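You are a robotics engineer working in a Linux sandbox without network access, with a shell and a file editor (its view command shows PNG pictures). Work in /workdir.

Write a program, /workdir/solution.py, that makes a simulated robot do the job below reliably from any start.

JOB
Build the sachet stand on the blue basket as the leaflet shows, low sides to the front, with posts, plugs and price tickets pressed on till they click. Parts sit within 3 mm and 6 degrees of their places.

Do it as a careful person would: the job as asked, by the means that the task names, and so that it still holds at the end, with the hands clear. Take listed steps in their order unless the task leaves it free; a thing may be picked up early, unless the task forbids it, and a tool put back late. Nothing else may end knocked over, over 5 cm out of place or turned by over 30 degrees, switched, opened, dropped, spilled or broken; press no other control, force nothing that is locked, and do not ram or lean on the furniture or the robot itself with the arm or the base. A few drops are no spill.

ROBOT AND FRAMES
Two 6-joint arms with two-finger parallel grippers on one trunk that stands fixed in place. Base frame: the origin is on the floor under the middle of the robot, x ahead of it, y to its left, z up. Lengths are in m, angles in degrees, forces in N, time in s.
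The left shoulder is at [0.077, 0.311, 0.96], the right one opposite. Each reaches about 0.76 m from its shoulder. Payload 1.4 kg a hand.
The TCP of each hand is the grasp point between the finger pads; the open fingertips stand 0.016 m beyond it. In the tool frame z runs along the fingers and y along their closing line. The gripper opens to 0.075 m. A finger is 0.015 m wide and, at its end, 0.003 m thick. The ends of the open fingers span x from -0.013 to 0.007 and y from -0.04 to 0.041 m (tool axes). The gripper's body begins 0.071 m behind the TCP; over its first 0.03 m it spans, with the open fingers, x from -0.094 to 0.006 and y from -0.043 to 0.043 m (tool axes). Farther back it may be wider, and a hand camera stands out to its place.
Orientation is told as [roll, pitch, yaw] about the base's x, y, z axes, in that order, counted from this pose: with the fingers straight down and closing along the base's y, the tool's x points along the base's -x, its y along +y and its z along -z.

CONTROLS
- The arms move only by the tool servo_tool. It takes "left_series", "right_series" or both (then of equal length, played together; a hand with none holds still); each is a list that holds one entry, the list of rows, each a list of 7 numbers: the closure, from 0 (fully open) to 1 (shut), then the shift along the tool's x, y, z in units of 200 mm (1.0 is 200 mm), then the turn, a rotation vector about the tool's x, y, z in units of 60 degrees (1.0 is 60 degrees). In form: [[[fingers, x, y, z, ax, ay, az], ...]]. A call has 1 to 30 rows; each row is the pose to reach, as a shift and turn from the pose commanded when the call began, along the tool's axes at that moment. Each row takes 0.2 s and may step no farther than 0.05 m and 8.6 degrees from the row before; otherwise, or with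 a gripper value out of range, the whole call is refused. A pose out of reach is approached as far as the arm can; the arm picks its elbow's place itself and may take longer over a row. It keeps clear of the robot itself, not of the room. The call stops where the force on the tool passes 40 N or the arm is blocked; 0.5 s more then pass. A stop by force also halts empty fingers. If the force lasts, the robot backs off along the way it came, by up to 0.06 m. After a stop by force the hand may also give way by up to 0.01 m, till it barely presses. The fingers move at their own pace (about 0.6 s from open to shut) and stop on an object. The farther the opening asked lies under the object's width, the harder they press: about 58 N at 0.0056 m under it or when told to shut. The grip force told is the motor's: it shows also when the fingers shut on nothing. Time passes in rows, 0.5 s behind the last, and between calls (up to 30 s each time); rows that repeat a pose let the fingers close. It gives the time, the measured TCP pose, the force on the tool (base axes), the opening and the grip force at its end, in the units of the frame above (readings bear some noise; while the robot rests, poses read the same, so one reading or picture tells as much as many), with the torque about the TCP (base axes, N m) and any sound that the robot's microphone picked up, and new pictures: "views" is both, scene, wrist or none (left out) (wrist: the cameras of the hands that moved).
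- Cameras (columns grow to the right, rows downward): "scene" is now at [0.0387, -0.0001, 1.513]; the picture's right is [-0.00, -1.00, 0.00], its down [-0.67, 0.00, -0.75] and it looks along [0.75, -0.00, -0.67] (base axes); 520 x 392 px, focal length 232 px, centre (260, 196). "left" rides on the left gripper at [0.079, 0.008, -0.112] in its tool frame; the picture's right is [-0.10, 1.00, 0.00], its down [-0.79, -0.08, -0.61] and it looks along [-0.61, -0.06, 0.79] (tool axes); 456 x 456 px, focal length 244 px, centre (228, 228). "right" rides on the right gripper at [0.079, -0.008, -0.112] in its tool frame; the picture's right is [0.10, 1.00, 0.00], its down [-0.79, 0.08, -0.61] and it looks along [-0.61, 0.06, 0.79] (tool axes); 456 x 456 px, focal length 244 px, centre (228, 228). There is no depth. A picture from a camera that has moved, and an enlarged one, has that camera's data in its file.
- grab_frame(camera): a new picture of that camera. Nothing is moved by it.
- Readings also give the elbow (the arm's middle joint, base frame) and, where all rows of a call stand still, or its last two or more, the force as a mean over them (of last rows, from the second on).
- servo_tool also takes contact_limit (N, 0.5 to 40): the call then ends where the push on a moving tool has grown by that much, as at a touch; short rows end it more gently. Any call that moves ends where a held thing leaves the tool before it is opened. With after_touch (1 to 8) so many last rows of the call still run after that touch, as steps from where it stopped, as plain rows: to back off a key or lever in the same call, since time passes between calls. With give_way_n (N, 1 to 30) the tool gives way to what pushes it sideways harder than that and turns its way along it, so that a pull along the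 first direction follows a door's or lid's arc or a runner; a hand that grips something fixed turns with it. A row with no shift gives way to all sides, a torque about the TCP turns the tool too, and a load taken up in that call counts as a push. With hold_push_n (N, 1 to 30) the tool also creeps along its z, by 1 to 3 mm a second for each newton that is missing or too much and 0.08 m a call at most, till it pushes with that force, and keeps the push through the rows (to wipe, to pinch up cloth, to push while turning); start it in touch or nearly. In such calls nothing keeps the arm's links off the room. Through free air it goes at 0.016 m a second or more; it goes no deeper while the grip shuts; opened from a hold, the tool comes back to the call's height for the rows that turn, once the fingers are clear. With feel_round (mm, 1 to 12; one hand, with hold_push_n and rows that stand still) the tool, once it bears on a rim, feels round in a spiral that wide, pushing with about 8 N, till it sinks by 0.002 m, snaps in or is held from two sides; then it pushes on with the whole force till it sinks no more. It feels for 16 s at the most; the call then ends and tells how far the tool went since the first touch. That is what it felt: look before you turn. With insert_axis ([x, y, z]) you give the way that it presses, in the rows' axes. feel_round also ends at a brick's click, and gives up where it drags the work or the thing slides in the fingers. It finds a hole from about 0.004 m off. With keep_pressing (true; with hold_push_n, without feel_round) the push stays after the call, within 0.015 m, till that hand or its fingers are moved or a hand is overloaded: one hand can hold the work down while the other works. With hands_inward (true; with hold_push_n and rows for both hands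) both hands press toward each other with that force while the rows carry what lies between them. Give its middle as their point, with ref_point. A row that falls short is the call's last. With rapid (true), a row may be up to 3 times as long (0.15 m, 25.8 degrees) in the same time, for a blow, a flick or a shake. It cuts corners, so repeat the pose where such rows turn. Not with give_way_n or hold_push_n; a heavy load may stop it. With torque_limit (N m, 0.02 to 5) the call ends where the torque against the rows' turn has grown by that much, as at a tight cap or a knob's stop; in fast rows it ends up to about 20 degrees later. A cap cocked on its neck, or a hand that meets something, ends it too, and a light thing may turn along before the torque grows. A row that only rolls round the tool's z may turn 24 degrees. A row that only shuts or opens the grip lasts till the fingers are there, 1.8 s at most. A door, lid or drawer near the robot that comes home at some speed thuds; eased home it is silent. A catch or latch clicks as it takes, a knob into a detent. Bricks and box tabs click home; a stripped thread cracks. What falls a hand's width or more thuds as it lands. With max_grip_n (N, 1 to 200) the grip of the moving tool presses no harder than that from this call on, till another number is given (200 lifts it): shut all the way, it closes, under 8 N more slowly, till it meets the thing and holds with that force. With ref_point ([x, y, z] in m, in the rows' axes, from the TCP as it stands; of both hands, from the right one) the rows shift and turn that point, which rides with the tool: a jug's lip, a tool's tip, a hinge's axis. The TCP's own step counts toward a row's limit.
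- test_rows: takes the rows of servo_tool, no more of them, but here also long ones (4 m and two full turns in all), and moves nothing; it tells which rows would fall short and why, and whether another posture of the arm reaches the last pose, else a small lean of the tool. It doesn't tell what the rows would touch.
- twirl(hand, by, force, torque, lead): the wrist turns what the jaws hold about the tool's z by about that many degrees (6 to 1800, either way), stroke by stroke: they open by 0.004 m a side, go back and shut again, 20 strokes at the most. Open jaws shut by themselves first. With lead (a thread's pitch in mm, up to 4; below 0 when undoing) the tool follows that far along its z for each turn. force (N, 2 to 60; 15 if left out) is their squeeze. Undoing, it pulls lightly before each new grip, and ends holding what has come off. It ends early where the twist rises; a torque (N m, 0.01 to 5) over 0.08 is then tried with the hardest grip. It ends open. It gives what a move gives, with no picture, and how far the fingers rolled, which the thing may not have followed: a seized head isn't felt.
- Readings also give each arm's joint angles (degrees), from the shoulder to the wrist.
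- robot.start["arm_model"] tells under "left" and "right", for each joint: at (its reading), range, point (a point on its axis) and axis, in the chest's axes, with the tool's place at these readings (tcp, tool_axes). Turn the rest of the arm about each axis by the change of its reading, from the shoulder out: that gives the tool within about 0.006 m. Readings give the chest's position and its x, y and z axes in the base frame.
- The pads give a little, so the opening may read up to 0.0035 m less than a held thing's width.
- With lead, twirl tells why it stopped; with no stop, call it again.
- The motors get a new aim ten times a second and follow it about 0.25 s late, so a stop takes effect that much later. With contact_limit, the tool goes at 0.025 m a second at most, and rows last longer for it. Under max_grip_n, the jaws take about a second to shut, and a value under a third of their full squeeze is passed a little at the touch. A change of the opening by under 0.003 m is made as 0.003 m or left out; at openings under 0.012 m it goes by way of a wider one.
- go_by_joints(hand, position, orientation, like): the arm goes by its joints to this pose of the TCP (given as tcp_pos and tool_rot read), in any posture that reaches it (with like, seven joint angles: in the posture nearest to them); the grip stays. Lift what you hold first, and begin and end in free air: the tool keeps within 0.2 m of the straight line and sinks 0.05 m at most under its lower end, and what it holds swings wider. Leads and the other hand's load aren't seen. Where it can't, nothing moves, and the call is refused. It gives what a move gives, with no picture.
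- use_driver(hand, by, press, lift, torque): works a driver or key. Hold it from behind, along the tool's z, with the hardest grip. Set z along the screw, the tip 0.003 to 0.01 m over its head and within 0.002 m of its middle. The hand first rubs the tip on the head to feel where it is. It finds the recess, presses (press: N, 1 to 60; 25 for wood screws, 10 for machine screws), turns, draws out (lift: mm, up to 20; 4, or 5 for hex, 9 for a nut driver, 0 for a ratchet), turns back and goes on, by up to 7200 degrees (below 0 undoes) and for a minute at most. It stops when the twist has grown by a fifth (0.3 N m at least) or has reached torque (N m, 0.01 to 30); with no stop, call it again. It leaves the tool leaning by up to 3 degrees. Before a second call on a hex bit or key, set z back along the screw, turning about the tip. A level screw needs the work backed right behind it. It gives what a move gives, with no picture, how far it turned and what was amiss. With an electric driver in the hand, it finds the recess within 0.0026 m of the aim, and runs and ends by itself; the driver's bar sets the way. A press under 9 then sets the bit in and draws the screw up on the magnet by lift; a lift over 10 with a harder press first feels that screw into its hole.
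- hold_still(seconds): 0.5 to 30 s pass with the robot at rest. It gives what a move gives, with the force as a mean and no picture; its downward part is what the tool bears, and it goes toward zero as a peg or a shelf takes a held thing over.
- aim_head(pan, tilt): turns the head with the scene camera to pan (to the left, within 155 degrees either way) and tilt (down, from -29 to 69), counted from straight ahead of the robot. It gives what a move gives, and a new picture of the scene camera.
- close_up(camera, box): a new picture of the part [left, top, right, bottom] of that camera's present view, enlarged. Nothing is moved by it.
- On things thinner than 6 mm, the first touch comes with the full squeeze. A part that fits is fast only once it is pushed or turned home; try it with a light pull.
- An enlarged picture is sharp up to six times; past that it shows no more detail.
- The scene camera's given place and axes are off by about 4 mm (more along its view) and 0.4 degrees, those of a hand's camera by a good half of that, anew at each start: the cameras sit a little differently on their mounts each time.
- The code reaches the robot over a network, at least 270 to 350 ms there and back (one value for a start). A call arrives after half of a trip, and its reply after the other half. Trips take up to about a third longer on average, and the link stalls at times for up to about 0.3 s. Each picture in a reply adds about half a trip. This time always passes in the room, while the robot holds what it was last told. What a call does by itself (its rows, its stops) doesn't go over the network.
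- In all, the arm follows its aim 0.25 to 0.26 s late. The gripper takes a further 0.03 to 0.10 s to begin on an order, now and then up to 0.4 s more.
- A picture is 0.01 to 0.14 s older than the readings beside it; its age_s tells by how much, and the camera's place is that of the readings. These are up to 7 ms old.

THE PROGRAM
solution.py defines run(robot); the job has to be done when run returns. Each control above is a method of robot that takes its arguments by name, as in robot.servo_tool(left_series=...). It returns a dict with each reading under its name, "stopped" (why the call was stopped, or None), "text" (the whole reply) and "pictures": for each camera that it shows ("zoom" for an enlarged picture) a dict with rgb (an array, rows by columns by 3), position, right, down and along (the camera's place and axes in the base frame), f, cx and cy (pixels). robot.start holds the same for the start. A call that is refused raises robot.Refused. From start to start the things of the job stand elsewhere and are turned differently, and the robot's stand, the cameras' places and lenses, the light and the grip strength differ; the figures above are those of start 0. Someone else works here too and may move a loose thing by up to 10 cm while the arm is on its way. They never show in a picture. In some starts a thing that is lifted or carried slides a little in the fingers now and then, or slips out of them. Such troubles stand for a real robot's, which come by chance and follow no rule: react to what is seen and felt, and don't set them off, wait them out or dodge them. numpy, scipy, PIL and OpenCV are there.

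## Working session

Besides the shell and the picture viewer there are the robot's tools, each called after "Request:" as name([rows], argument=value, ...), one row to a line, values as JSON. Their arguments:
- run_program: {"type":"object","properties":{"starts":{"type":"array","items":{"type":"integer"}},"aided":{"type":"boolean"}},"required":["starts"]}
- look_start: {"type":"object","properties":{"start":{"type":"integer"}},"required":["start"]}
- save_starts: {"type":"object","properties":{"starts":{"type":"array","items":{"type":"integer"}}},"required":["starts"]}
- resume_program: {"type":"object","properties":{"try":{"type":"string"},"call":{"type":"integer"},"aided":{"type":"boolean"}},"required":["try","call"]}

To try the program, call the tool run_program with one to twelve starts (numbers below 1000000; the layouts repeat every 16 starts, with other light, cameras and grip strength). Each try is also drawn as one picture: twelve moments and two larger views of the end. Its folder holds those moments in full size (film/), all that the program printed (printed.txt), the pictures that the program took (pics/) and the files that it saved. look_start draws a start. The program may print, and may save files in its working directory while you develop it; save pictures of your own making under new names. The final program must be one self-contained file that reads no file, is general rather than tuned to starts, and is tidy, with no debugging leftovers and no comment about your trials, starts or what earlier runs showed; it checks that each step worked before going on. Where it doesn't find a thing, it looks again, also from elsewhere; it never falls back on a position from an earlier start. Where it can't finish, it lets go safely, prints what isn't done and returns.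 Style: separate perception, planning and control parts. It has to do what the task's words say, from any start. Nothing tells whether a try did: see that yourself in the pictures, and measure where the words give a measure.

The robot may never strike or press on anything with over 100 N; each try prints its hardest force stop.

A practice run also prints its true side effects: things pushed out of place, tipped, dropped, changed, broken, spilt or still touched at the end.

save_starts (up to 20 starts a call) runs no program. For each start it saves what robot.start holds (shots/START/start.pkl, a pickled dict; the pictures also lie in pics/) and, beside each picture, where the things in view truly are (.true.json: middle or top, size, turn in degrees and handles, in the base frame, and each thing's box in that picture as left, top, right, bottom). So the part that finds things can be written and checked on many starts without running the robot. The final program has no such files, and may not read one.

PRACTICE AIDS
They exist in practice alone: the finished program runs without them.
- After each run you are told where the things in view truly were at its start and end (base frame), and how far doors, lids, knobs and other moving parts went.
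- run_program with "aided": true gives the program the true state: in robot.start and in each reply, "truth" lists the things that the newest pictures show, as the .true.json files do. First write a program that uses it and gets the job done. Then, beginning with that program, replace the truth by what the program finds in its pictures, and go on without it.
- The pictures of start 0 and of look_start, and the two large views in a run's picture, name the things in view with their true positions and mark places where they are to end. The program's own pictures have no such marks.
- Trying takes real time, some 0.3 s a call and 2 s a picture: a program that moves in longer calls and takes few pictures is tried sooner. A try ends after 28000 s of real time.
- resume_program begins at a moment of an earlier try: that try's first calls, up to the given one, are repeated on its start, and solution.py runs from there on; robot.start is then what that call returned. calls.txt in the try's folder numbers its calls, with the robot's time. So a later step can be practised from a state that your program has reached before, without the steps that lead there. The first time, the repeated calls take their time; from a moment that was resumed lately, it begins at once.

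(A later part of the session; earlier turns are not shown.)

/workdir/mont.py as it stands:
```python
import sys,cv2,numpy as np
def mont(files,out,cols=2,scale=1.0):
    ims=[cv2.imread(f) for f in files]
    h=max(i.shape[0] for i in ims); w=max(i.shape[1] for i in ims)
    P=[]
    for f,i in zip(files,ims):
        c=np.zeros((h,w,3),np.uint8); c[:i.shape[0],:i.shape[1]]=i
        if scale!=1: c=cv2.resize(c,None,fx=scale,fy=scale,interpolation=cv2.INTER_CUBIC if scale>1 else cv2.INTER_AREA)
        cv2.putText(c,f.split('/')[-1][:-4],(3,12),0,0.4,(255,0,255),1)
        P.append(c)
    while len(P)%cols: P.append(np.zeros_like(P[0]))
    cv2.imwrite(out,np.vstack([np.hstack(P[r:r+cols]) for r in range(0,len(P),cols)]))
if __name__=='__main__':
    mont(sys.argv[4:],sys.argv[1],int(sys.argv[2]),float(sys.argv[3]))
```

Request:
run_program(starts=[113,114,115,116,117,118,119,120,121,122,123,124])

```text
start 113: the program ran to its end; ended at 1882 s after 796 calls; force stops 0; side effects: none; picture: runs/043_start113/film.png
truly, at the start (base frame, m): blue basket middle [0.613, -0.067, 0.762], turned -75.0 degrees; basket divider middle [0.481, -0.231, 0.774], turned -92.0 degrees; red basket middle [0.699, 0.212, 0.762], turned -79.0 degrees; basket divider middle [0.479, -0.271, 0.774], turned -92.0 degrees; green basket middle [0.691, -0.333, 0.762], turned -93.0 degrees; basket divider middle [0.478, -0.311, 0.774], turned -92.0 degrees; header sign middle [0.75, -0.063, 0.781], turned -89.0 degrees; blue price ticket middle [0.465, -0.008, 0.769], turned -87.0 degrees; blue post middle [0.5, 0.31, 0.788], turned -118.0 degrees; blue post middle [0.481, 0.274, 0.788], turned -118.0 degrees; blue post middle [0.463, 0.239, 0.788], turned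 -118.0 degrees; blue post middle [0.444, 0.204, 0.788], turned -118.0 degrees; red price ticket middle [0.458, 0.108, 0.769], turned -87.0 degrees; red post middle [0.539, 0.289, 0.788], turned -118.0 degrees; red post middle [0.52, 0.254, 0.788], turned -118.0 degrees; red post middle [0.502, 0.218, 0.788], turned -118.0 degrees
truly, at the end (base frame, m): blue basket middle [0.602, -0.083, 0.762], turned -66.0 degrees; basket divider middle [0.601, -0.082, 0.97], turned -66.0 degrees; red basket middle [0.601, -0.083, 0.862], turned -66.0 degrees; basket divider middle [0.602, -0.082, 0.87], turned -66.0 degrees; green basket middle [0.601, -0.083, 0.962], turned -66.0 degrees; basket divider middle [0.602, -0.083, 0.77], turned -66.0 degrees; header sign middle [0.656, -0.059, 1.004], turned -66.0 degrees; blue price ticket middle [0.529, -0.066, 0.773], turned -67.0 degrees; blue post middle [0.509, -0.02, 0.812], turned -151.0 degrees; blue post middle [0.619, 0.028, 0.812], turned -136.0 degrees; blue post middle [0.585, -0.194, 0.812], turned -150.0 degrees; blue post middle [0.695, -0.146, 0.812], turned -145.0 degrees; red price ticket middle [0.528, -0.065, 0.873], turned -67.0 degrees; red post middle [0.508, -0.02, 0.912], turned -147.0 degrees; red post middle [0.618, 0.028, 0.912], turned -123.0 degrees; red post middle [0.584, -0.194, 0.912], turned -146.0 degrees
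the stand is built

start 114: the program ran to its end; ended at 1971 s after 789 calls; force stops 0; side effects: none; picture: runs/043_start114/film.png
truly, at the start (base frame, m): blue basket middle [0.641, -0.047, 0.762], turned -89.0 degrees; basket divider middle [0.466, -0.224, 0.774], turned -92.0 degrees; red basket middle [0.798, 0.2, 0.762], turned -74.0 degrees; basket divider middle [0.465, -0.264, 0.774], turned -92.0 degrees; green basket middle [0.689, -0.314, 0.762], turned -73.0 degrees; basket divider middle [0.463, -0.304, 0.774], turned -92.0 degrees; header sign middle [0.775, -0.05, 0.781], turned -99.0 degrees; blue price ticket middle [0.485, -0.081, 0.769], turned -82.0 degrees; blue post middle [0.438, 0.239, 0.788], turned -68.0 degrees; blue post middle [0.453, 0.202, 0.788], turned -68.0 degrees; blue post middle [0.468, 0.165, 0.788], turned -68.0 degrees; blue post middle [0.483, 0.128, 0.788], turned -68.0 degrees; red price ticket middle [0.469, 0.034, 0.769], turned -82.0 degrees; red post middle [0.478, 0.256, 0.788], turned -68.0 degrees; red post middle [0.493, 0.219, 0.788], turned -68.0 degrees; red post middle [0.509, 0.182, 0.788], turned -68.0 degrees
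truly, at the end (base frame, m): blue basket middle [0.636, -0.039, 0.762], turned -91.0 degrees; basket divider middle [0.634, -0.038, 0.97], turned -91.0 degrees; red basket middle [0.635, -0.039, 0.862], turned -91.0 degrees; basket divider middle [0.635, -0.039, 0.87], turned -91.0 degrees; green basket middle [0.635, -0.038, 0.962], turned -91.0 degrees; basket divider middle [0.636, -0.04, 0.77], turned -91.0 degrees; header sign middle [0.695, -0.039, 1.004], turned -91.0 degrees; blue price ticket middle [0.576, 0.007, 0.773], turned -91.0 degrees; blue post middle [0.577, 0.056, 0.812], turned -84.0 degrees; blue post middle [0.697, 0.055, 0.812], turned -111.0 degrees; blue post middle [0.575, -0.133, 0.812], turned -111.0 degrees; blue post middle [0.695, -0.135, 0.812], turned -101.0 degrees; red price ticket middle [0.576, 0.007, 0.873], turned -91.0 degrees; red post middle [0.577, 0.057, 0.912], turned -90.0 degrees; red post middle [0.697, 0.055, 0.912], turned -100.0 degrees; red post middle [0.574, -0.133, 0.912], turned -98.0 degrees
the stand is built

start 115: the program ran to its end; ended at 1656 s after 729 calls; force stops 0; side effects: none; picture: runs/043_start115/film.png
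truly, at the start (base frame, m): blue basket middle [0.593, -0.05, 0.762], turned -83.0 degrees; basket divider middle [0.479, -0.209, 0.774], turned -89.0 degrees; red basket middle [0.685, 0.211, 0.762], turned -81.0 degrees; basket divider middle [0.48, -0.249, 0.774], turned -89.0 degrees; green basket middle [0.651, -0.351, 0.762], turned -84.0 degrees; basket divider middle [0.48, -0.289, 0.774], turned -89.0 degrees; header sign middle [0.759, -0.108, 0.781], turned -84.0 degrees; blue price ticket middle [0.466, -0.133, 0.769], turned -89.0 degrees; blue post middle [0.435, 0.239, 0.788], turned -66.0 degrees; blue post middle [0.451, 0.203, 0.788], turned -66.0 degrees; blue post middle [0.468, 0.166, 0.788], turned -66.0 degrees; blue post middle [0.484, 0.13, 0.788], turned -66.0 degrees; red price ticket middle [0.463, -0.017, 0.769], turned -89.0 degrees; red post middle [0.476, 0.257, 0.788], turned -66.0 degrees; red post middle [0.492, 0.221, 0.788], turned -66.0 degrees; red post middle [0.508, 0.184, 0.788], turned -66.0 degrees
truly, at the end (base frame, m): blue basket middle [0.591, -0.05, 0.762], turned -81.0 degrees; basket divider middle [0.591, -0.051, 0.97], turned -81.0 degrees; red basket middle [0.591, -0.05, 0.862], turned -81.0 degrees; basket divider middle [0.591, -0.05, 0.87], turned -81.0 degrees; green basket middle [0.591, -0.051, 0.962], turned -81.0 degrees; basket divider middle [0.592, -0.049, 0.77], turned -81.0 degrees; header sign middle [0.65, -0.041, 1.004], turned -81.0 degrees; blue price ticket middle [0.525, -0.015, 0.773], turned -81.0 degrees; blue post middle [0.517, 0.035, 0.812], turned -91.0 degrees; blue post middle [0.636, 0.053, 0.812], turned -101.0 degrees; blue post middle [0.546, -0.153, 0.812], turned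 -102.0 degrees; blue post middle [0.665, -0.135, 0.812], turned -91.0 degrees; red price ticket middle [0.525, -0.015, 0.873], turned -82.0 degrees; red post middle [0.517, 0.034, 0.912], turned -91.0 degrees; red post middle [0.635, 0.053, 0.912], turned -101.0 degrees; red post middle [0.546, -0.153, 0.912], turned -91.0 degrees
the stand is built

start 116: the program ran to its end; ended at 1902 s after 795 calls; force stops 0; side effects: none; picture: runs/043_start116/film.png
truly, at the start (base frame, m): blue basket middle [0.602, -0.068, 0.762], turned -90.0 degrees; basket divider middle [0.498, -0.239, 0.774], turned -77.0 degrees; red basket middle [0.762, 0.247, 0.762], turned -105.0 degrees; basket divider middle [0.507, -0.278, 0.774], turned -77.0 degrees; green basket middle [0.684, -0.358, 0.762], turned -99.0 degrees; basket divider middle [0.517, -0.317, 0.774], turned -77.0 degrees; header sign middle [0.784, -0.083, 0.781], turned -107.0 degrees; blue price ticket middle [0.495, -0.142, 0.769], turned -89.0 degrees; blue post middle [0.469, 0.209, 0.788], turned -93.0 degrees; blue post middle [0.467, 0.169, 0.788], turned -93.0 degrees; blue post middle [0.465, 0.129, 0.788], turned -93.0 degrees; blue post middle [0.463, 0.089, 0.788], turned -93.0 degrees; red price ticket middle [0.493, -0.026, 0.769], turned -89.0 degrees; red post middle [0.513, 0.206, 0.788], turned -93.0 degrees; red post middle [0.511, 0.166, 0.788], turned -93.0 degrees; red post middle [0.509, 0.126, 0.788], turned -93.0 degrees
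truly, at the end (base frame, m): blue basket middle [0.602, -0.06, 0.762], turned -91.0 degrees; basket divider middle [0.601, -0.059, 0.97], turned -91.0 degrees; red basket middle [0.601, -0.06, 0.862], turned -91.0 degrees; basket divider middle [0.602, -0.06, 0.87], turned -91.0 degrees; green basket middle [0.601, -0.059, 0.962], turned -91.0 degrees; basket divider middle [0.602, -0.06, 0.77], turned -92.0 degrees; header sign middle [0.661, -0.06, 1.004], turned -91.0 degrees; blue price ticket middle [0.543, -0.014, 0.773], turned -92.0 degrees; blue post middle [0.544, 0.036, 0.812], turned -99.0 degrees; blue post middle [0.664, 0.033, 0.812], turned -113.0 degrees; blue post middle [0.539, -0.154, 0.812], turned -132.0 degrees; blue post middle [0.659, -0.157, 0.812], turned -132.0 degrees; red price ticket middle [0.543, -0.013, 0.873], turned -91.0 degrees; red post middle [0.544, 0.037, 0.912], turned -111.0 degrees; red post middle [0.664, 0.034, 0.912], turned -101.0 degrees; red post middle [0.539, -0.153, 0.912], turned -132.0 degrees
the green basket is not where it was; looking again
the stand is built

start 117: the program ran to its end; ended at 1969 s after 816 calls; force stops 0; side effects: none; picture: runs/043_start117/film.png
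truly, at the start (base frame, m): blue basket middle [0.607, -0.054, 0.762], turned -83.0 degrees; red basket middle [0.704, 0.257, 0.762], turned -76.0 degrees; basket divider middle [0.503, -0.269, 0.774], turned -95.0 degrees; green basket middle [0.671, -0.335, 0.762], turned -79.0 degrees; basket divider middle [0.499, -0.309, 0.774], turned -95.0 degrees; header sign middle [0.745, -0.036, 0.781], turned -83.0 degrees; blue price ticket middle [0.459, -0.139, 0.769], turned -93.0 degrees; blue post middle [0.447, 0.284, 0.788], turned -97.0 degrees; blue post middle [0.442, 0.244, 0.788], turned -97.0 degrees; blue post middle [0.437, 0.205, 0.788], turned -97.0 degrees; blue post middle [0.433, 0.165, 0.788], turned -97.0 degrees; red price ticket middle [0.466, -0.023, 0.769], turned -93.0 degrees; red post middle [0.49, 0.279, 0.788], turned -97.0 degrees; red post middle [0.486, 0.239, 0.788], turned -97.0 degrees; red post middle [0.481, 0.2, 0.788], turned -97.0 degrees; red post middle [0.476, 0.16, 0.788], turned -97.0 degrees
truly, at the end (base frame, m): blue basket middle [0.598, -0.05, 0.762], turned -88.0 degrees; basket divider middle [0.597, -0.048, 0.97], turned -88.0 degrees; red basket middle [0.597, -0.049, 0.862], turned -88.0 degrees; basket divider middle [0.598, -0.049, 0.87], turned -87.0 degrees; green basket middle [0.597, -0.049, 0.962], turned -88.0 degrees; basket divider middle [0.598, -0.05, 0.77], turned -88.0 degrees; header sign middle [0.657, -0.046, 1.004], turned -87.0 degrees; blue price ticket middle [0.536, -0.007, 0.773], turned -88.0 degrees; blue post middle [0.534, 0.042, 0.812], turned -118.0 degrees; blue post middle [0.653, 0.048, 0.812], turned -127.0 degrees; blue post middle [0.542, -0.147, 0.812], turned -137.0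 degrees; blue post middle [0.662, -0.142, 0.812], turned -137.0 degrees; red price ticket middle [0.535, -0.007, 0.873], turned -88.0 degrees; red post middle [0.533, 0.043, 0.912], turned -128.0 degrees; red post middle [0.653, 0.048, 0.912], turned -117.0 degrees; red post middle [0.541, -0.147, 0.912], turned -137.0 degrees
the stand is built

start 118: the program ran to its end; ended at 1953 s after 805 calls; force stops 0; side effects: none; picture: runs/043_start118/film.png
truly, at the start (base frame, m): blue basket middle [0.637, -0.045, 0.762], turned -86.0 degrees; basket divider middle [0.49, -0.209, 0.774], turned -96.0 degrees; red basket middle [0.659, 0.215, 0.762], turned -94.0 degrees; basket divider middle [0.485, -0.249, 0.774], turned -96.0 degrees; green basket middle [0.676, -0.329, 0.762], turned -97.0 degrees; basket divider middle [0.481, -0.289, 0.774], turned -96.0 degrees; header sign middle [0.758, -0.05, 0.781], turned -90.0 degrees; blue price ticket middle [0.505, -0.12, 0.769], turned -81.0 degrees; blue post middle [0.462, 0.225, 0.788], turned -79.0 degrees; blue post middle [0.469, 0.186, 0.788], turned -79.0 degrees; blue post middle [0.476, 0.147, 0.788], turned -79.0 degrees; blue post middle [0.484, 0.107, 0.788], turned -79.0 degrees; red price ticket middle [0.486, -0.006, 0.769], turned -81.0 degrees; red post middle [0.505, 0.233, 0.788], turned -79.0 degrees; red post middle [0.512, 0.194, 0.788], turned -79.0 degrees; red post middle [0.52, 0.155, 0.788], turned -79.0 degrees
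truly, at the end (base frame, m): blue basket middle [0.629, -0.069, 0.762], turned -92.0 degrees; basket divider middle [0.63, -0.069, 0.97], turned -92.0 degrees; red basket middle [0.63, -0.07, 0.862], turned -92.0 degrees; basket divider middle [0.63, -0.07, 0.87], turned -92.0 degrees; green basket middle [0.629, -0.07, 0.962], turned -92.0 degrees; basket divider middle [0.63, -0.07, 0.77], turned -92.0 degrees; header sign middle [0.689, -0.071, 1.004], turned -92.0 degrees; blue price ticket middle [0.571, -0.022, 0.773], turned -92.0 degrees; blue post middle [0.573, 0.028, 0.812], turned -102.0 degrees; blue post middle [0.566, -0.162, 0.812], turned -122.0 degrees; blue post middle [0.686, -0.167, 0.812], turned -112.0 degrees; red price ticket middle [0.571, -0.022, 0.873], turned -92.0 degrees; red post middle [0.573, 0.028, 0.912], turned -102.0 degrees; red post middle [0.693, 0.023, 0.912], turned -102.0 degrees; red post middle [0.566, -0.162, 0.912], turned -112.0 degrees; red post middle [0.686, -0.167, 0.912], turned -102.0 degrees
the stand is built

start 119: the program ran to its end; ended at 1820 s after 777 calls; force stops 0; side effects: none; picture: runs/043_start119/film.png
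truly, at the start (base frame, m): blue basket middle [0.641, -0.074, 0.762], turned -88.0 degrees; basket divider middle [0.479, -0.179, 0.774], turned -88.0 degrees; red basket middle [0.72, 0.195, 0.762], turned -80.0 degrees; basket divider middle [0.48, -0.219, 0.774], turned -88.0 degrees; green basket middle [0.676, -0.368, 0.762], turned -72.0 degrees; basket divider middle [0.482, -0.259, 0.774], turned -88.0 degrees; header sign middle [0.757, -0.055, 0.781], turned -94.0 degrees; blue price ticket middle [0.473, -0.044, 0.769], turned -112.0 degrees; blue post middle [0.462, 0.282, 0.788], turned -88.0 degrees; blue post middle [0.464, 0.242, 0.788], turned -88.0 degrees; blue post middle [0.466, 0.202, 0.788], turned -88.0 degrees; blue post middle [0.467, 0.162, 0.788], turned -88.0 degrees; red price ticket middle [0.516, 0.063, 0.769], turned -112.0 degrees; red post middle [0.506, 0.283, 0.788], turned -88.0 degrees; red post middle [0.508, 0.243, 0.788], turned -88.0 degrees; red post middle [0.51, 0.204, 0.788], turned -88.0 degrees
truly, at the end (base frame, m): blue basket middle [0.626, -0.097, 0.762], turned -78.0 degrees; basket divider middle [0.625, -0.096, 0.97], turned -78.0 degrees; red basket middle [0.626, -0.096, 0.862], turned -78.0 degrees; basket divider middle [0.626, -0.096, 0.87], turned -78.0 degrees; green basket middle [0.625, -0.097, 0.962], turned -78.0 degrees; basket divider middle [0.626, -0.097, 0.77], turned -78.0 degrees; header sign middle [0.684, -0.084, 1.004], turned -78.0 degrees; blue price ticket middle [0.558, -0.066, 0.773], turned -78.0 degrees; blue post middle [0.547, -0.017, 0.812], turned -114.0 degrees; blue post middle [0.664, 0.009, 0.812], turned -119.0 degrees; blue post middle [0.587, -0.202, 0.812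], turned -116.0 degrees; blue post middle [0.705, -0.177, 0.812], turned -118.0 degrees; red price ticket middle [0.557, -0.065, 0.873], turned -78.0 degrees; red post middle [0.547, -0.016, 0.912], turned -107.0 degrees; red post middle [0.664, 0.009, 0.912], turned -118.0 degrees; red post middle [0.587, -0.202, 0.912], turned -107.0 degrees
the stand is built

start 120: the program ran to its end; ended at 1926 s after 795 calls; force stops 0; side effects: none; picture: runs/043_start120/film.png
truly, at the start (base frame, m): blue basket middle [0.622, -0.045, 0.762], turned -86.0 degrees; basket divider middle [0.463, -0.231, 0.774], turned -96.0 degrees; red basket middle [0.706, 0.228, 0.762], turned -56.0 degrees; basket divider middle [0.458, -0.271, 0.774], turned -96.0 degrees; green basket middle [0.689, -0.311, 0.762], turned -92.0 degrees; basket divider middle [0.454, -0.311, 0.774], turned -96.0 degrees; header sign middle [0.74, -0.052, 0.781], turned -89.0 degrees; blue price ticket middle [0.471, -0.11, 0.769], turned -94.0 degrees; blue post middle [0.445, 0.283, 0.788], turned -84.0 degrees; blue post middle [0.449, 0.244, 0.788], turned -84.0 degrees; blue post middle [0.453, 0.204, 0.788], turned -84.0 degrees; blue post middle [0.457, 0.164, 0.788], turned -84.0 degrees; red price ticket middle [0.479, 0.006, 0.769], turned -94.0 degrees; red post middle [0.488, 0.288, 0.788], turned -84.0 degrees; red post middle [0.493, 0.248, 0.788], turned -84.0 degrees; red post middle [0.497, 0.208, 0.788], turned -84.0 degrees
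truly, at the end (base frame, m): blue basket middle [0.614, -0.059, 0.762], turned -90.0 degrees; basket divider middle [0.613, -0.059, 0.97], turned -90.0 degrees; red basket middle [0.614, -0.059, 0.862], turned -90.0 degrees; basket divider middle [0.615, -0.059, 0.87], turned -90.0 degrees; green basket middle [0.614, -0.059, 0.962], turned -90.0 degrees; basket divider middle [0.614, -0.06, 0.77], turned -90.0 degrees; header sign middle [0.674, -0.058, 1.004], turned -90.0 degrees; blue price ticket middle [0.554, -0.015, 0.773], turned -90.0 degrees; blue post middle [0.553, 0.035, 0.812], turned -112.0 degrees; blue post middle [0.554, -0.155, 0.812], turned -120.0 degrees; blue post middle [0.674, -0.154, 0.812], turned -118.0 degrees; red price ticket middle [0.554, -0.014, 0.873], turned -90.0 degrees; red post middle [0.554, 0.036, 0.912], turned -110.0 degrees; red post middle [0.674, 0.036, 0.912], turned -131.0 degrees; red post middle [0.555, -0.154, 0.912], turned -119.0 degrees; red post middle [0.675, -0.154, 0.912], turned -118.0 degrees
the stand is built

start 121: the program ran to its end; ended at 1954 s after 801 calls; force stops 0; side effects: none; picture: runs/043_start121/film.png
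truly, at the start (base frame, m): blue basket middle [0.622, -0.078, 0.762], turned -94.0 degrees; basket divider middle [0.509, -0.233, 0.774], turned -94.0 degrees; red basket middle [0.666, 0.203, 0.762], turned -90.0 degrees; basket divider middle [0.506, -0.273, 0.774], turned -94.0 degrees; green basket middle [0.695, -0.35, 0.762], turned -108.0 degrees; header sign middle [0.763, -0.076, 0.781], turned -82.0 degrees; blue price ticket middle [0.499, -0.082, 0.769], turned -74.0 degrees; blue post middle [0.473, 0.24, 0.788], turned -85.0 degrees; blue post middle [0.477, 0.2, 0.788], turned -85.0 degrees; blue post middle [0.48, 0.16, 0.788], turned -85.0 degrees; blue post middle [0.484, 0.121, 0.788], turned -85.0 degrees; red price ticket middle [0.467, 0.029, 0.769], turned -74.0 degrees; red post middle [0.517, 0.244, 0.788], turned -85.0 degrees; red post middle [0.52, 0.204, 0.788], turned -85.0 degrees; red post middle [0.524, 0.164, 0.788], turned -85.0 degrees; red post middle [0.528, 0.125, 0.788], turned -85.0 degrees
truly, at the end (base frame, m): blue basket middle [0.609, -0.071, 0.762], turned -95.0 degrees; basket divider middle [0.608, -0.07, 0.97], turned -95.0 degrees; red basket middle [0.608, -0.071, 0.862], turned -95.0 degrees; basket divider middle [0.609, -0.071, 0.87], turned -95.0 degrees; green basket middle [0.608, -0.07, 0.962], turned -95.0 degrees; basket divider middle [0.609, -0.072, 0.77], turned -95.0 degrees; header sign middle [0.668, -0.075, 1.004], turned -95.0 degrees; blue price ticket middle [0.553, -0.021, 0.773], turned -95.0 degrees; blue post middle [0.557, 0.028, 0.812], turned -98.0 degrees; blue post middle [0.676, 0.018, 0.812], turned -104.0 degrees; blue post middle [0.541, -0.161, 0.812], turned -125.0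 degrees; blue post middle [0.66, -0.171, 0.812], turned -125.0 degrees; red price ticket middle [0.552, -0.021, 0.873], turned -95.0 degrees; red post middle [0.557, 0.029, 0.912], turned -114.0 degrees; red post middle [0.541, -0.161, 0.912], turned -125.0 degrees; red post middle [0.66, -0.17, 0.912], turned -114.0 degrees
the stand is built

start 122: the program ran to its end; ended at 2021 s after 797 calls; force stops 0; side effects: none; picture: runs/043_start122/film.png
truly, at the start (base frame, m): blue basket middle [0.62, -0.071, 0.762], turned -89.0 degrees; basket divider middle [0.467, -0.243, 0.774], turned -92.0 degrees; red basket middle [0.682, 0.211, 0.762], turned -106.0 degrees; basket divider middle [0.465, -0.283, 0.774], turned -92.0 degrees; green basket middle [0.646, -0.35, 0.762], turned -93.0 degrees; basket divider middle [0.464, -0.323, 0.774], turned -92.0 degrees; header sign middle [0.789, -0.093, 0.781], turned -61.0 degrees; blue price ticket middle [0.46, -0.087, 0.769], turned -93.0 degrees; blue post middle [0.491, 0.224, 0.788], turned -99.0 degrees; blue post middle [0.484, 0.185, 0.788], turned -99.0 degrees; blue post middle [0.478, 0.145, 0.788], turned -99.0 degrees; blue post middle [0.472, 0.106, 0.788], turned -99.0 degrees; red price ticket middle [0.467, 0.029, 0.769], turned -93.0 degrees; red post middle [0.534, 0.217, 0.788], turned -99.0 degrees; red post middle [0.528, 0.178, 0.788], turned -99.0 degrees; red post middle [0.522, 0.138, 0.788], turned -99.0 degrees
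truly, at the end (base frame, m): blue basket middle [0.608, -0.097, 0.762], turned -96.0 degrees; basket divider middle [0.608, -0.096, 0.97], turned -96.0 degrees; red basket middle [0.609, -0.097, 0.862], turned -96.0 degrees; basket divider middle [0.609, -0.097, 0.87], turned -96.0 degrees; green basket middle [0.609, -0.097, 0.962], turned -96.0 degrees; basket divider middle [0.609, -0.098, 0.77], turned -96.0 degrees; header sign middle [0.668, -0.103, 1.004], turned -96.0 degrees; blue price ticket middle [0.553, -0.046, 0.773], turned -96.0 degrees; blue post middle [0.559, 0.003, 0.812], turned -130.0 degrees; blue post middle [0.539, -0.186, 0.812], turned -145.0 degrees; blue post middle [0.658, -0.198, 0.812], turned -137.0 degrees; red price ticket middle [0.554, -0.046, 0.873], turned -96.0 degrees; red post middle [0.559, 0.003, 0.912], turned -126.0 degrees; red post middle [0.539, -0.185, 0.912], turned -137.0 degrees; red post middle [0.659, -0.198, 0.912], turned -137.0 degrees; green price ticket middle [0.554, -0.046, 0.974], turned -96.0 degrees
the stand is built

start 123: the program ran to its end; ended at 1920 s after 795 calls; force stops 0; side effects: none; picture: runs/043_start123/film.png
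truly, at the start (base frame, m): blue basket middle [0.609, -0.071, 0.762], turned -87.0 degrees; red basket middle [0.736, 0.209, 0.762], turned -104.0 degrees; basket divider middle [0.466, -0.27, 0.774], turned -104.0 degrees; green basket middle [0.678, -0.356, 0.762], turned -104.0 degrees; basket divider middle [0.457, -0.309, 0.774], turned -104.0 degrees; header sign middle [0.736, -0.07, 0.781], turned -91.0 degrees; blue price ticket middle [0.474, -0.104, 0.769], turned -83.0 degrees; blue post middle [0.488, 0.234, 0.788], turned -102.0 degrees; blue post middle [0.48, 0.195, 0.788], turned -102.0 degrees; blue post middle [0.472, 0.156, 0.788], turned -102.0 degrees; blue post middle [0.464, 0.117, 0.788], turned -102.0 degrees; red price ticket middle [0.459, 0.011, 0.769], turned -83.0 degrees; red post middle [0.531, 0.225, 0.788], turned -102.0 degrees; red post middle [0.523, 0.186, 0.788], turned -102.0 degrees; red post middle [0.515, 0.147, 0.788], turned -102.0 degrees; red post middle [0.507, 0.108, 0.788], turned -102.0 degrees
truly, at the end (base frame, m): blue basket middle [0.611, -0.064, 0.762], turned -90.0 degrees; basket divider middle [0.61, -0.062, 0.97], turned -90.0 degrees; red basket middle [0.611, -0.063, 0.862], turned -90.0 degrees; basket divider middle [0.61, -0.063, 0.87], turned -90.0 degrees; green basket middle [0.61, -0.063, 0.962], turned -90.0 degrees; basket divider middle [0.612, -0.064, 0.77], turned -90.0 degrees; header sign middle [0.67, -0.062, 1.004], turned -90.0 degrees; blue price ticket middle [0.551, -0.019, 0.773], turned -90.0 degrees; blue post middle [0.551, 0.031, 0.812], turned -111.0 degrees; blue post middle [0.671, 0.031, 0.812], turned -120.0 degrees; blue post middle [0.55, -0.159, 0.812],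 turned -140.0 degrees; blue post middle [0.67, -0.159, 0.812], turned -140.0 degrees; red price ticket middle [0.551, -0.018, 0.873], turned -90.0 degrees; red post middle [0.551, 0.032, 0.912], turned -122.0 degrees; red post middle [0.671, 0.032, 0.912], turned -121.0 degrees; red post middle [0.55, -0.158, 0.912], turned -139.0 degrees
the stand is built

start 124: the program ran to its end; ended at 1930 s after 795 calls; force stops 0; side effects: none; picture: runs/043_start124/film.png
truly, at the start (base frame, m): blue basket middle [0.601, -0.056, 0.762], turned -93.0 degrees; basket divider middle [0.527, -0.209, 0.774], turned -93.0 degrees; red basket middle [0.72, 0.207, 0.762], turned -81.0 degrees; basket divider middle [0.525, -0.249, 0.774], turned -93.0 degrees; green basket middle [0.677, -0.363, 0.762], turned -93.0 degrees; basket divider middle [0.523, -0.289, 0.774], turned -93.0 degrees; header sign middle [0.782, -0.077, 0.781], turned -82.0 degrees; blue price ticket middle [0.449, -0.092, 0.769], turned -92.0 degrees; blue post middle [0.451, 0.221, 0.788], turned -77.0 degrees; blue post middle [0.46, 0.182, 0.788], turned -77.0 degrees; blue post middle [0.47, 0.143, 0.788], turned -77.0 degrees; blue post middle [0.479, 0.104, 0.788], turned -77.0 degrees; red price ticket middle [0.453, 0.023, 0.769], turned -92.0 degrees; red post middle [0.494, 0.231, 0.788], turned -77.0 degrees; red post middle [0.503, 0.192, 0.788], turned -77.0 degrees; red post middle [0.512, 0.153, 0.788], turned -77.0 degrees
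truly, at the end (base frame, m): blue basket middle [0.573, -0.046, 0.762], turned -81.0 degrees; basket divider middle [0.573, -0.046, 0.97], turned -81.0 degrees; red basket middle [0.573, -0.046, 0.862], turned -81.0 degrees; basket divider middle [0.573, -0.046, 0.87], turned -81.0 degrees; green basket middle [0.572, -0.046, 0.962], turned -81.0 degrees; basket divider middle [0.574, -0.046, 0.77], turned -81.0 degrees; header sign middle [0.632, -0.037, 1.004], turned -81.0 degrees; blue price ticket middle [0.507, -0.011, 0.773], turned -81.0 degrees; blue post middle [0.499, 0.039, 0.812], turned -91.0 degrees; blue post middle [0.618, 0.057, 0.812], turned -92.0 degrees; blue post middle [0.529, -0.149, 0.812], turned -92.0 degrees; blue post middle [0.647, -0.13, 0.812], turned -92.0 degrees; red price ticket middle [0.507, -0.011, 0.873], turned -81.0 degrees; red post middle [0.499, 0.038, 0.912], turned -81.0 degrees; red post middle [0.617, 0.057, 0.912], turned -91.0 degrees; red post middle [0.528, -0.149, 0.912], turned -92.0 degrees
the stand is built
```

```bash
cd /workdir; cmp solution.py bak/final_043.py && cmp solution.py runs/043_start124/solution.py && echo "solution.py = the file that ran"
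fs=""; for s in $(seq 113 124); do f=$(ls runs/043_start$s/pics/*_zoom.png 2>/dev/null | sort -t/ -k4 -n | tail -1); [ -z "$f" ] && f=$(ls runs/043_start$s/film/*.png | tail -1); cp $f /tmp/e$s.png; fs="$fs /tmp/e$s.png"; done; ./py mont.py pics/end043.png 4 0.7 $fs
cat > /tmp/m.py <<'E'
import numpy as np
# per start: yaw, blue, red, green basket; dividers low/mid/top; header; blue, red ticket (mm, from the true end lists)
D={113:(-66,602,-83,601,-83,601,-83,602,-83,602,-82,601,-82,656,-59,529,-66,528,-65),
114:(-91,636,-39,635,-39,635,-38,636,-40,635,-39,634,-38,695,-39,576,7,576,7),
115:(-81,591,-50,591,-50,591,-51,592,-49,591,-50,591,-51,650,-41,525,-15,525,-15),
116:(-91,602,-60,601,-60,601,-59,602,-60,602,-60,601,-59,661,-60,543,-14,543,-13),
117:(-88,598,-50,597,-49,597,-49,598,-50,598,-49,597,-48,657,-46,536,-7,535,-7),
118:(-92,629,-69,630,-70,629,-70,630,-70,630,-70,630,-69,689,-71,571,-22,571,-22),
119:(-78,626,-97,626,-96,625,-97,626,-97,626,-96,625,-96,684,-84,558,-66,557,-65),
120:(-90,614,-59,614,-59,614,-59,614,-60,615,-59,613,-59,674,-58,554,-15,554,-14),
121:(-95,609,-71,608,-71,608,-70,609,-72,609,-71,608,-70,668,-75,553,-21,552,-21),
122:(-96,608,-97,609,-97,609,-97,609,-98,609,-97,608,-96,668,-103,553,-46,554,-46),
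123:(-90,611,-64,611,-63,610,-63,612,-64,610,-63,610,-62,670,-62,551,-19,551,-18),
124:(-81,573,-46,573,-46,572,-46,574,-46,573,-46,573,-46,632,-37,507,-11,507,-11)}
for s,(yaw,*p) in D.items():
    p=np.reshape(p,(-1,2)); a=np.radians(yaw+90); R=np.array([[np.cos(a),-np.sin(a)],[np.sin(a),np.cos(a)]])
    pairs=[(1,0,(0,0)),(2,1,(0,0)),(3,0,(0,0)),(4,1,(0,0)),(5,2,(0,0)),(6,2,(60,0)),(7,0,(-60,45)),(8,1,(-60,45))]
    print(s,'worst %.1f mm'%max(np.linalg.norm(p[i]-p[j]-R@o) for i,j,o in pairs),end='; ')
E
./py /tmp/m.py; echo; grep -n -i -E "open\(|pickle|imwrite|truth|debug|trial|start [0-9]|run [0-9]" solution.py; head -22 solution.py
```

```text
solution.py = the file that ran
113 worst 1.4 mm; 114 worst 1.0 mm; 115 worst 1.4 mm; 116 worst 1.5 mm; 117 worst 1.4 mm; 118 worst 1.4 mm; 119 worst 1.4 mm; 120 worst 1.0 mm; 121 worst 1.0 mm; 122 worst 1.4 mm; 123 worst 1.0 mm; 124 worst 1.0 mm; 
786:    def search(self, trials=900):
800:        cloud = random.normal(size=(3 * trials, len(gains))) * random.uniform(0.3, 1.5, (3 * trials, 1))
809:            best = cloud[np.argsort(0.002 * (cloud ** 2).sum(1) - score / count)[:trials // 30]]
810:            jitter = random.normal(size=(trials, len(gains))) * np.minimum(0.45 * blur / gains, 0.5)
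910:    def likely_poses(self, patches, place, turns, tilting, trials=60):
915:            steps = random.normal(size=(len(turns) * trials, 6)) * stride
916:            steps[::trials] = 0
918:            turns = twists @ turns.repeat(trials, axis=0)
919:            centres = centres.repeat(trials, axis=0) + steps[:, :3] * (8 * MM + 0.15 * radius)
921:            best = np.arange(0, len(merit), trials) + merit.reshape(-1, trials).argmax(1)
"""Builds the three-tier sachet stand with two soft, roughly calibrated arms.

Parts of this file: geometry, models, perception, planning, control, the job.
Poses are 4x4 matrices in metres; the shapes of things are written in millimetres.
"""
import contextlib
import copy
import itertools
from collections import namedtuple
from functools import cached_property

import cv2
import numpy as np
from scipy.spatial import ConvexHull
from scipy.spatial.transform import Rotation

MM = 1e-3
DEG = np.pi / 180
TABLE_Z = 0.74
HANDS = ("left", "right")
```

View /workdir/pics/end043.png

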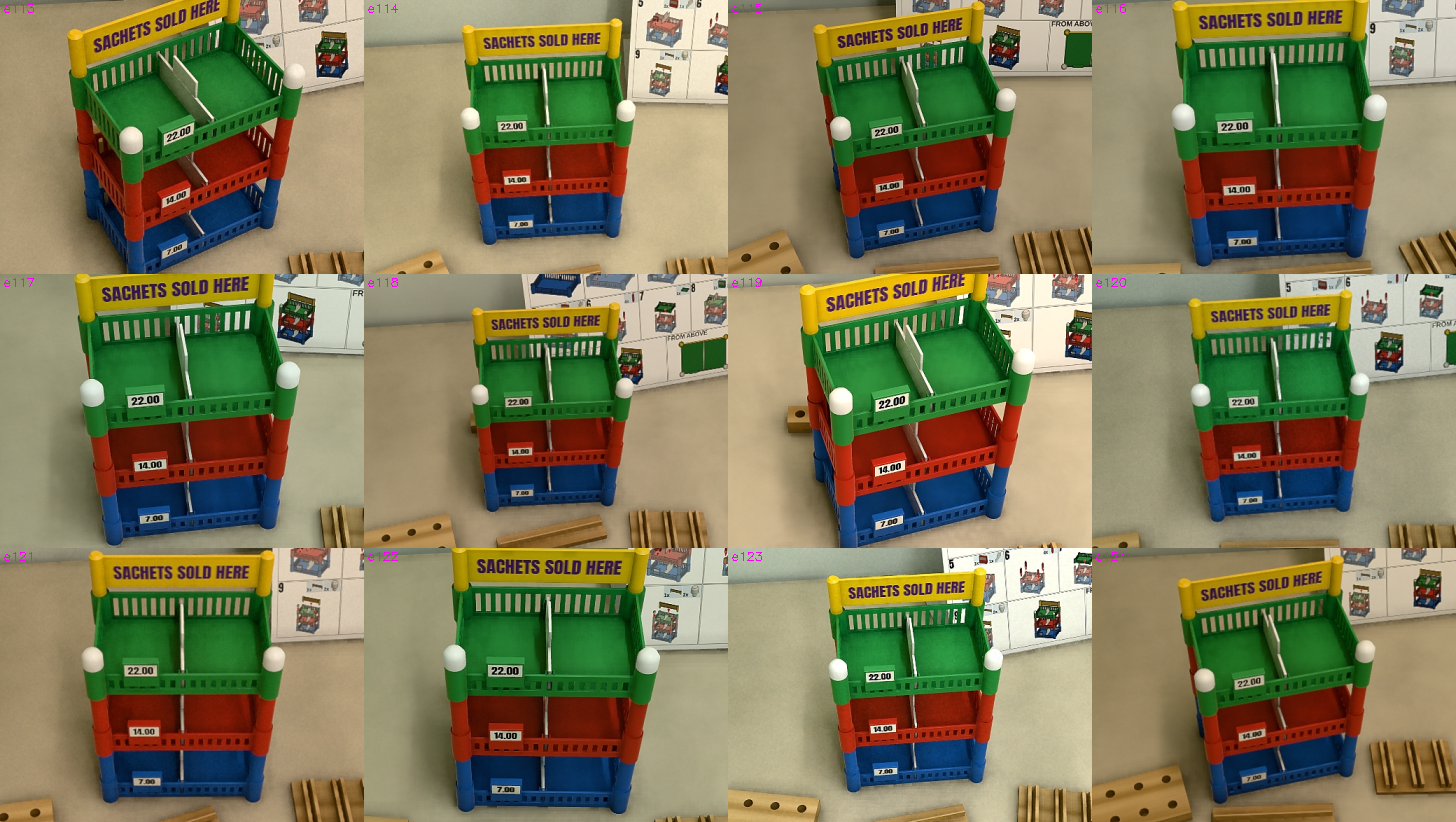

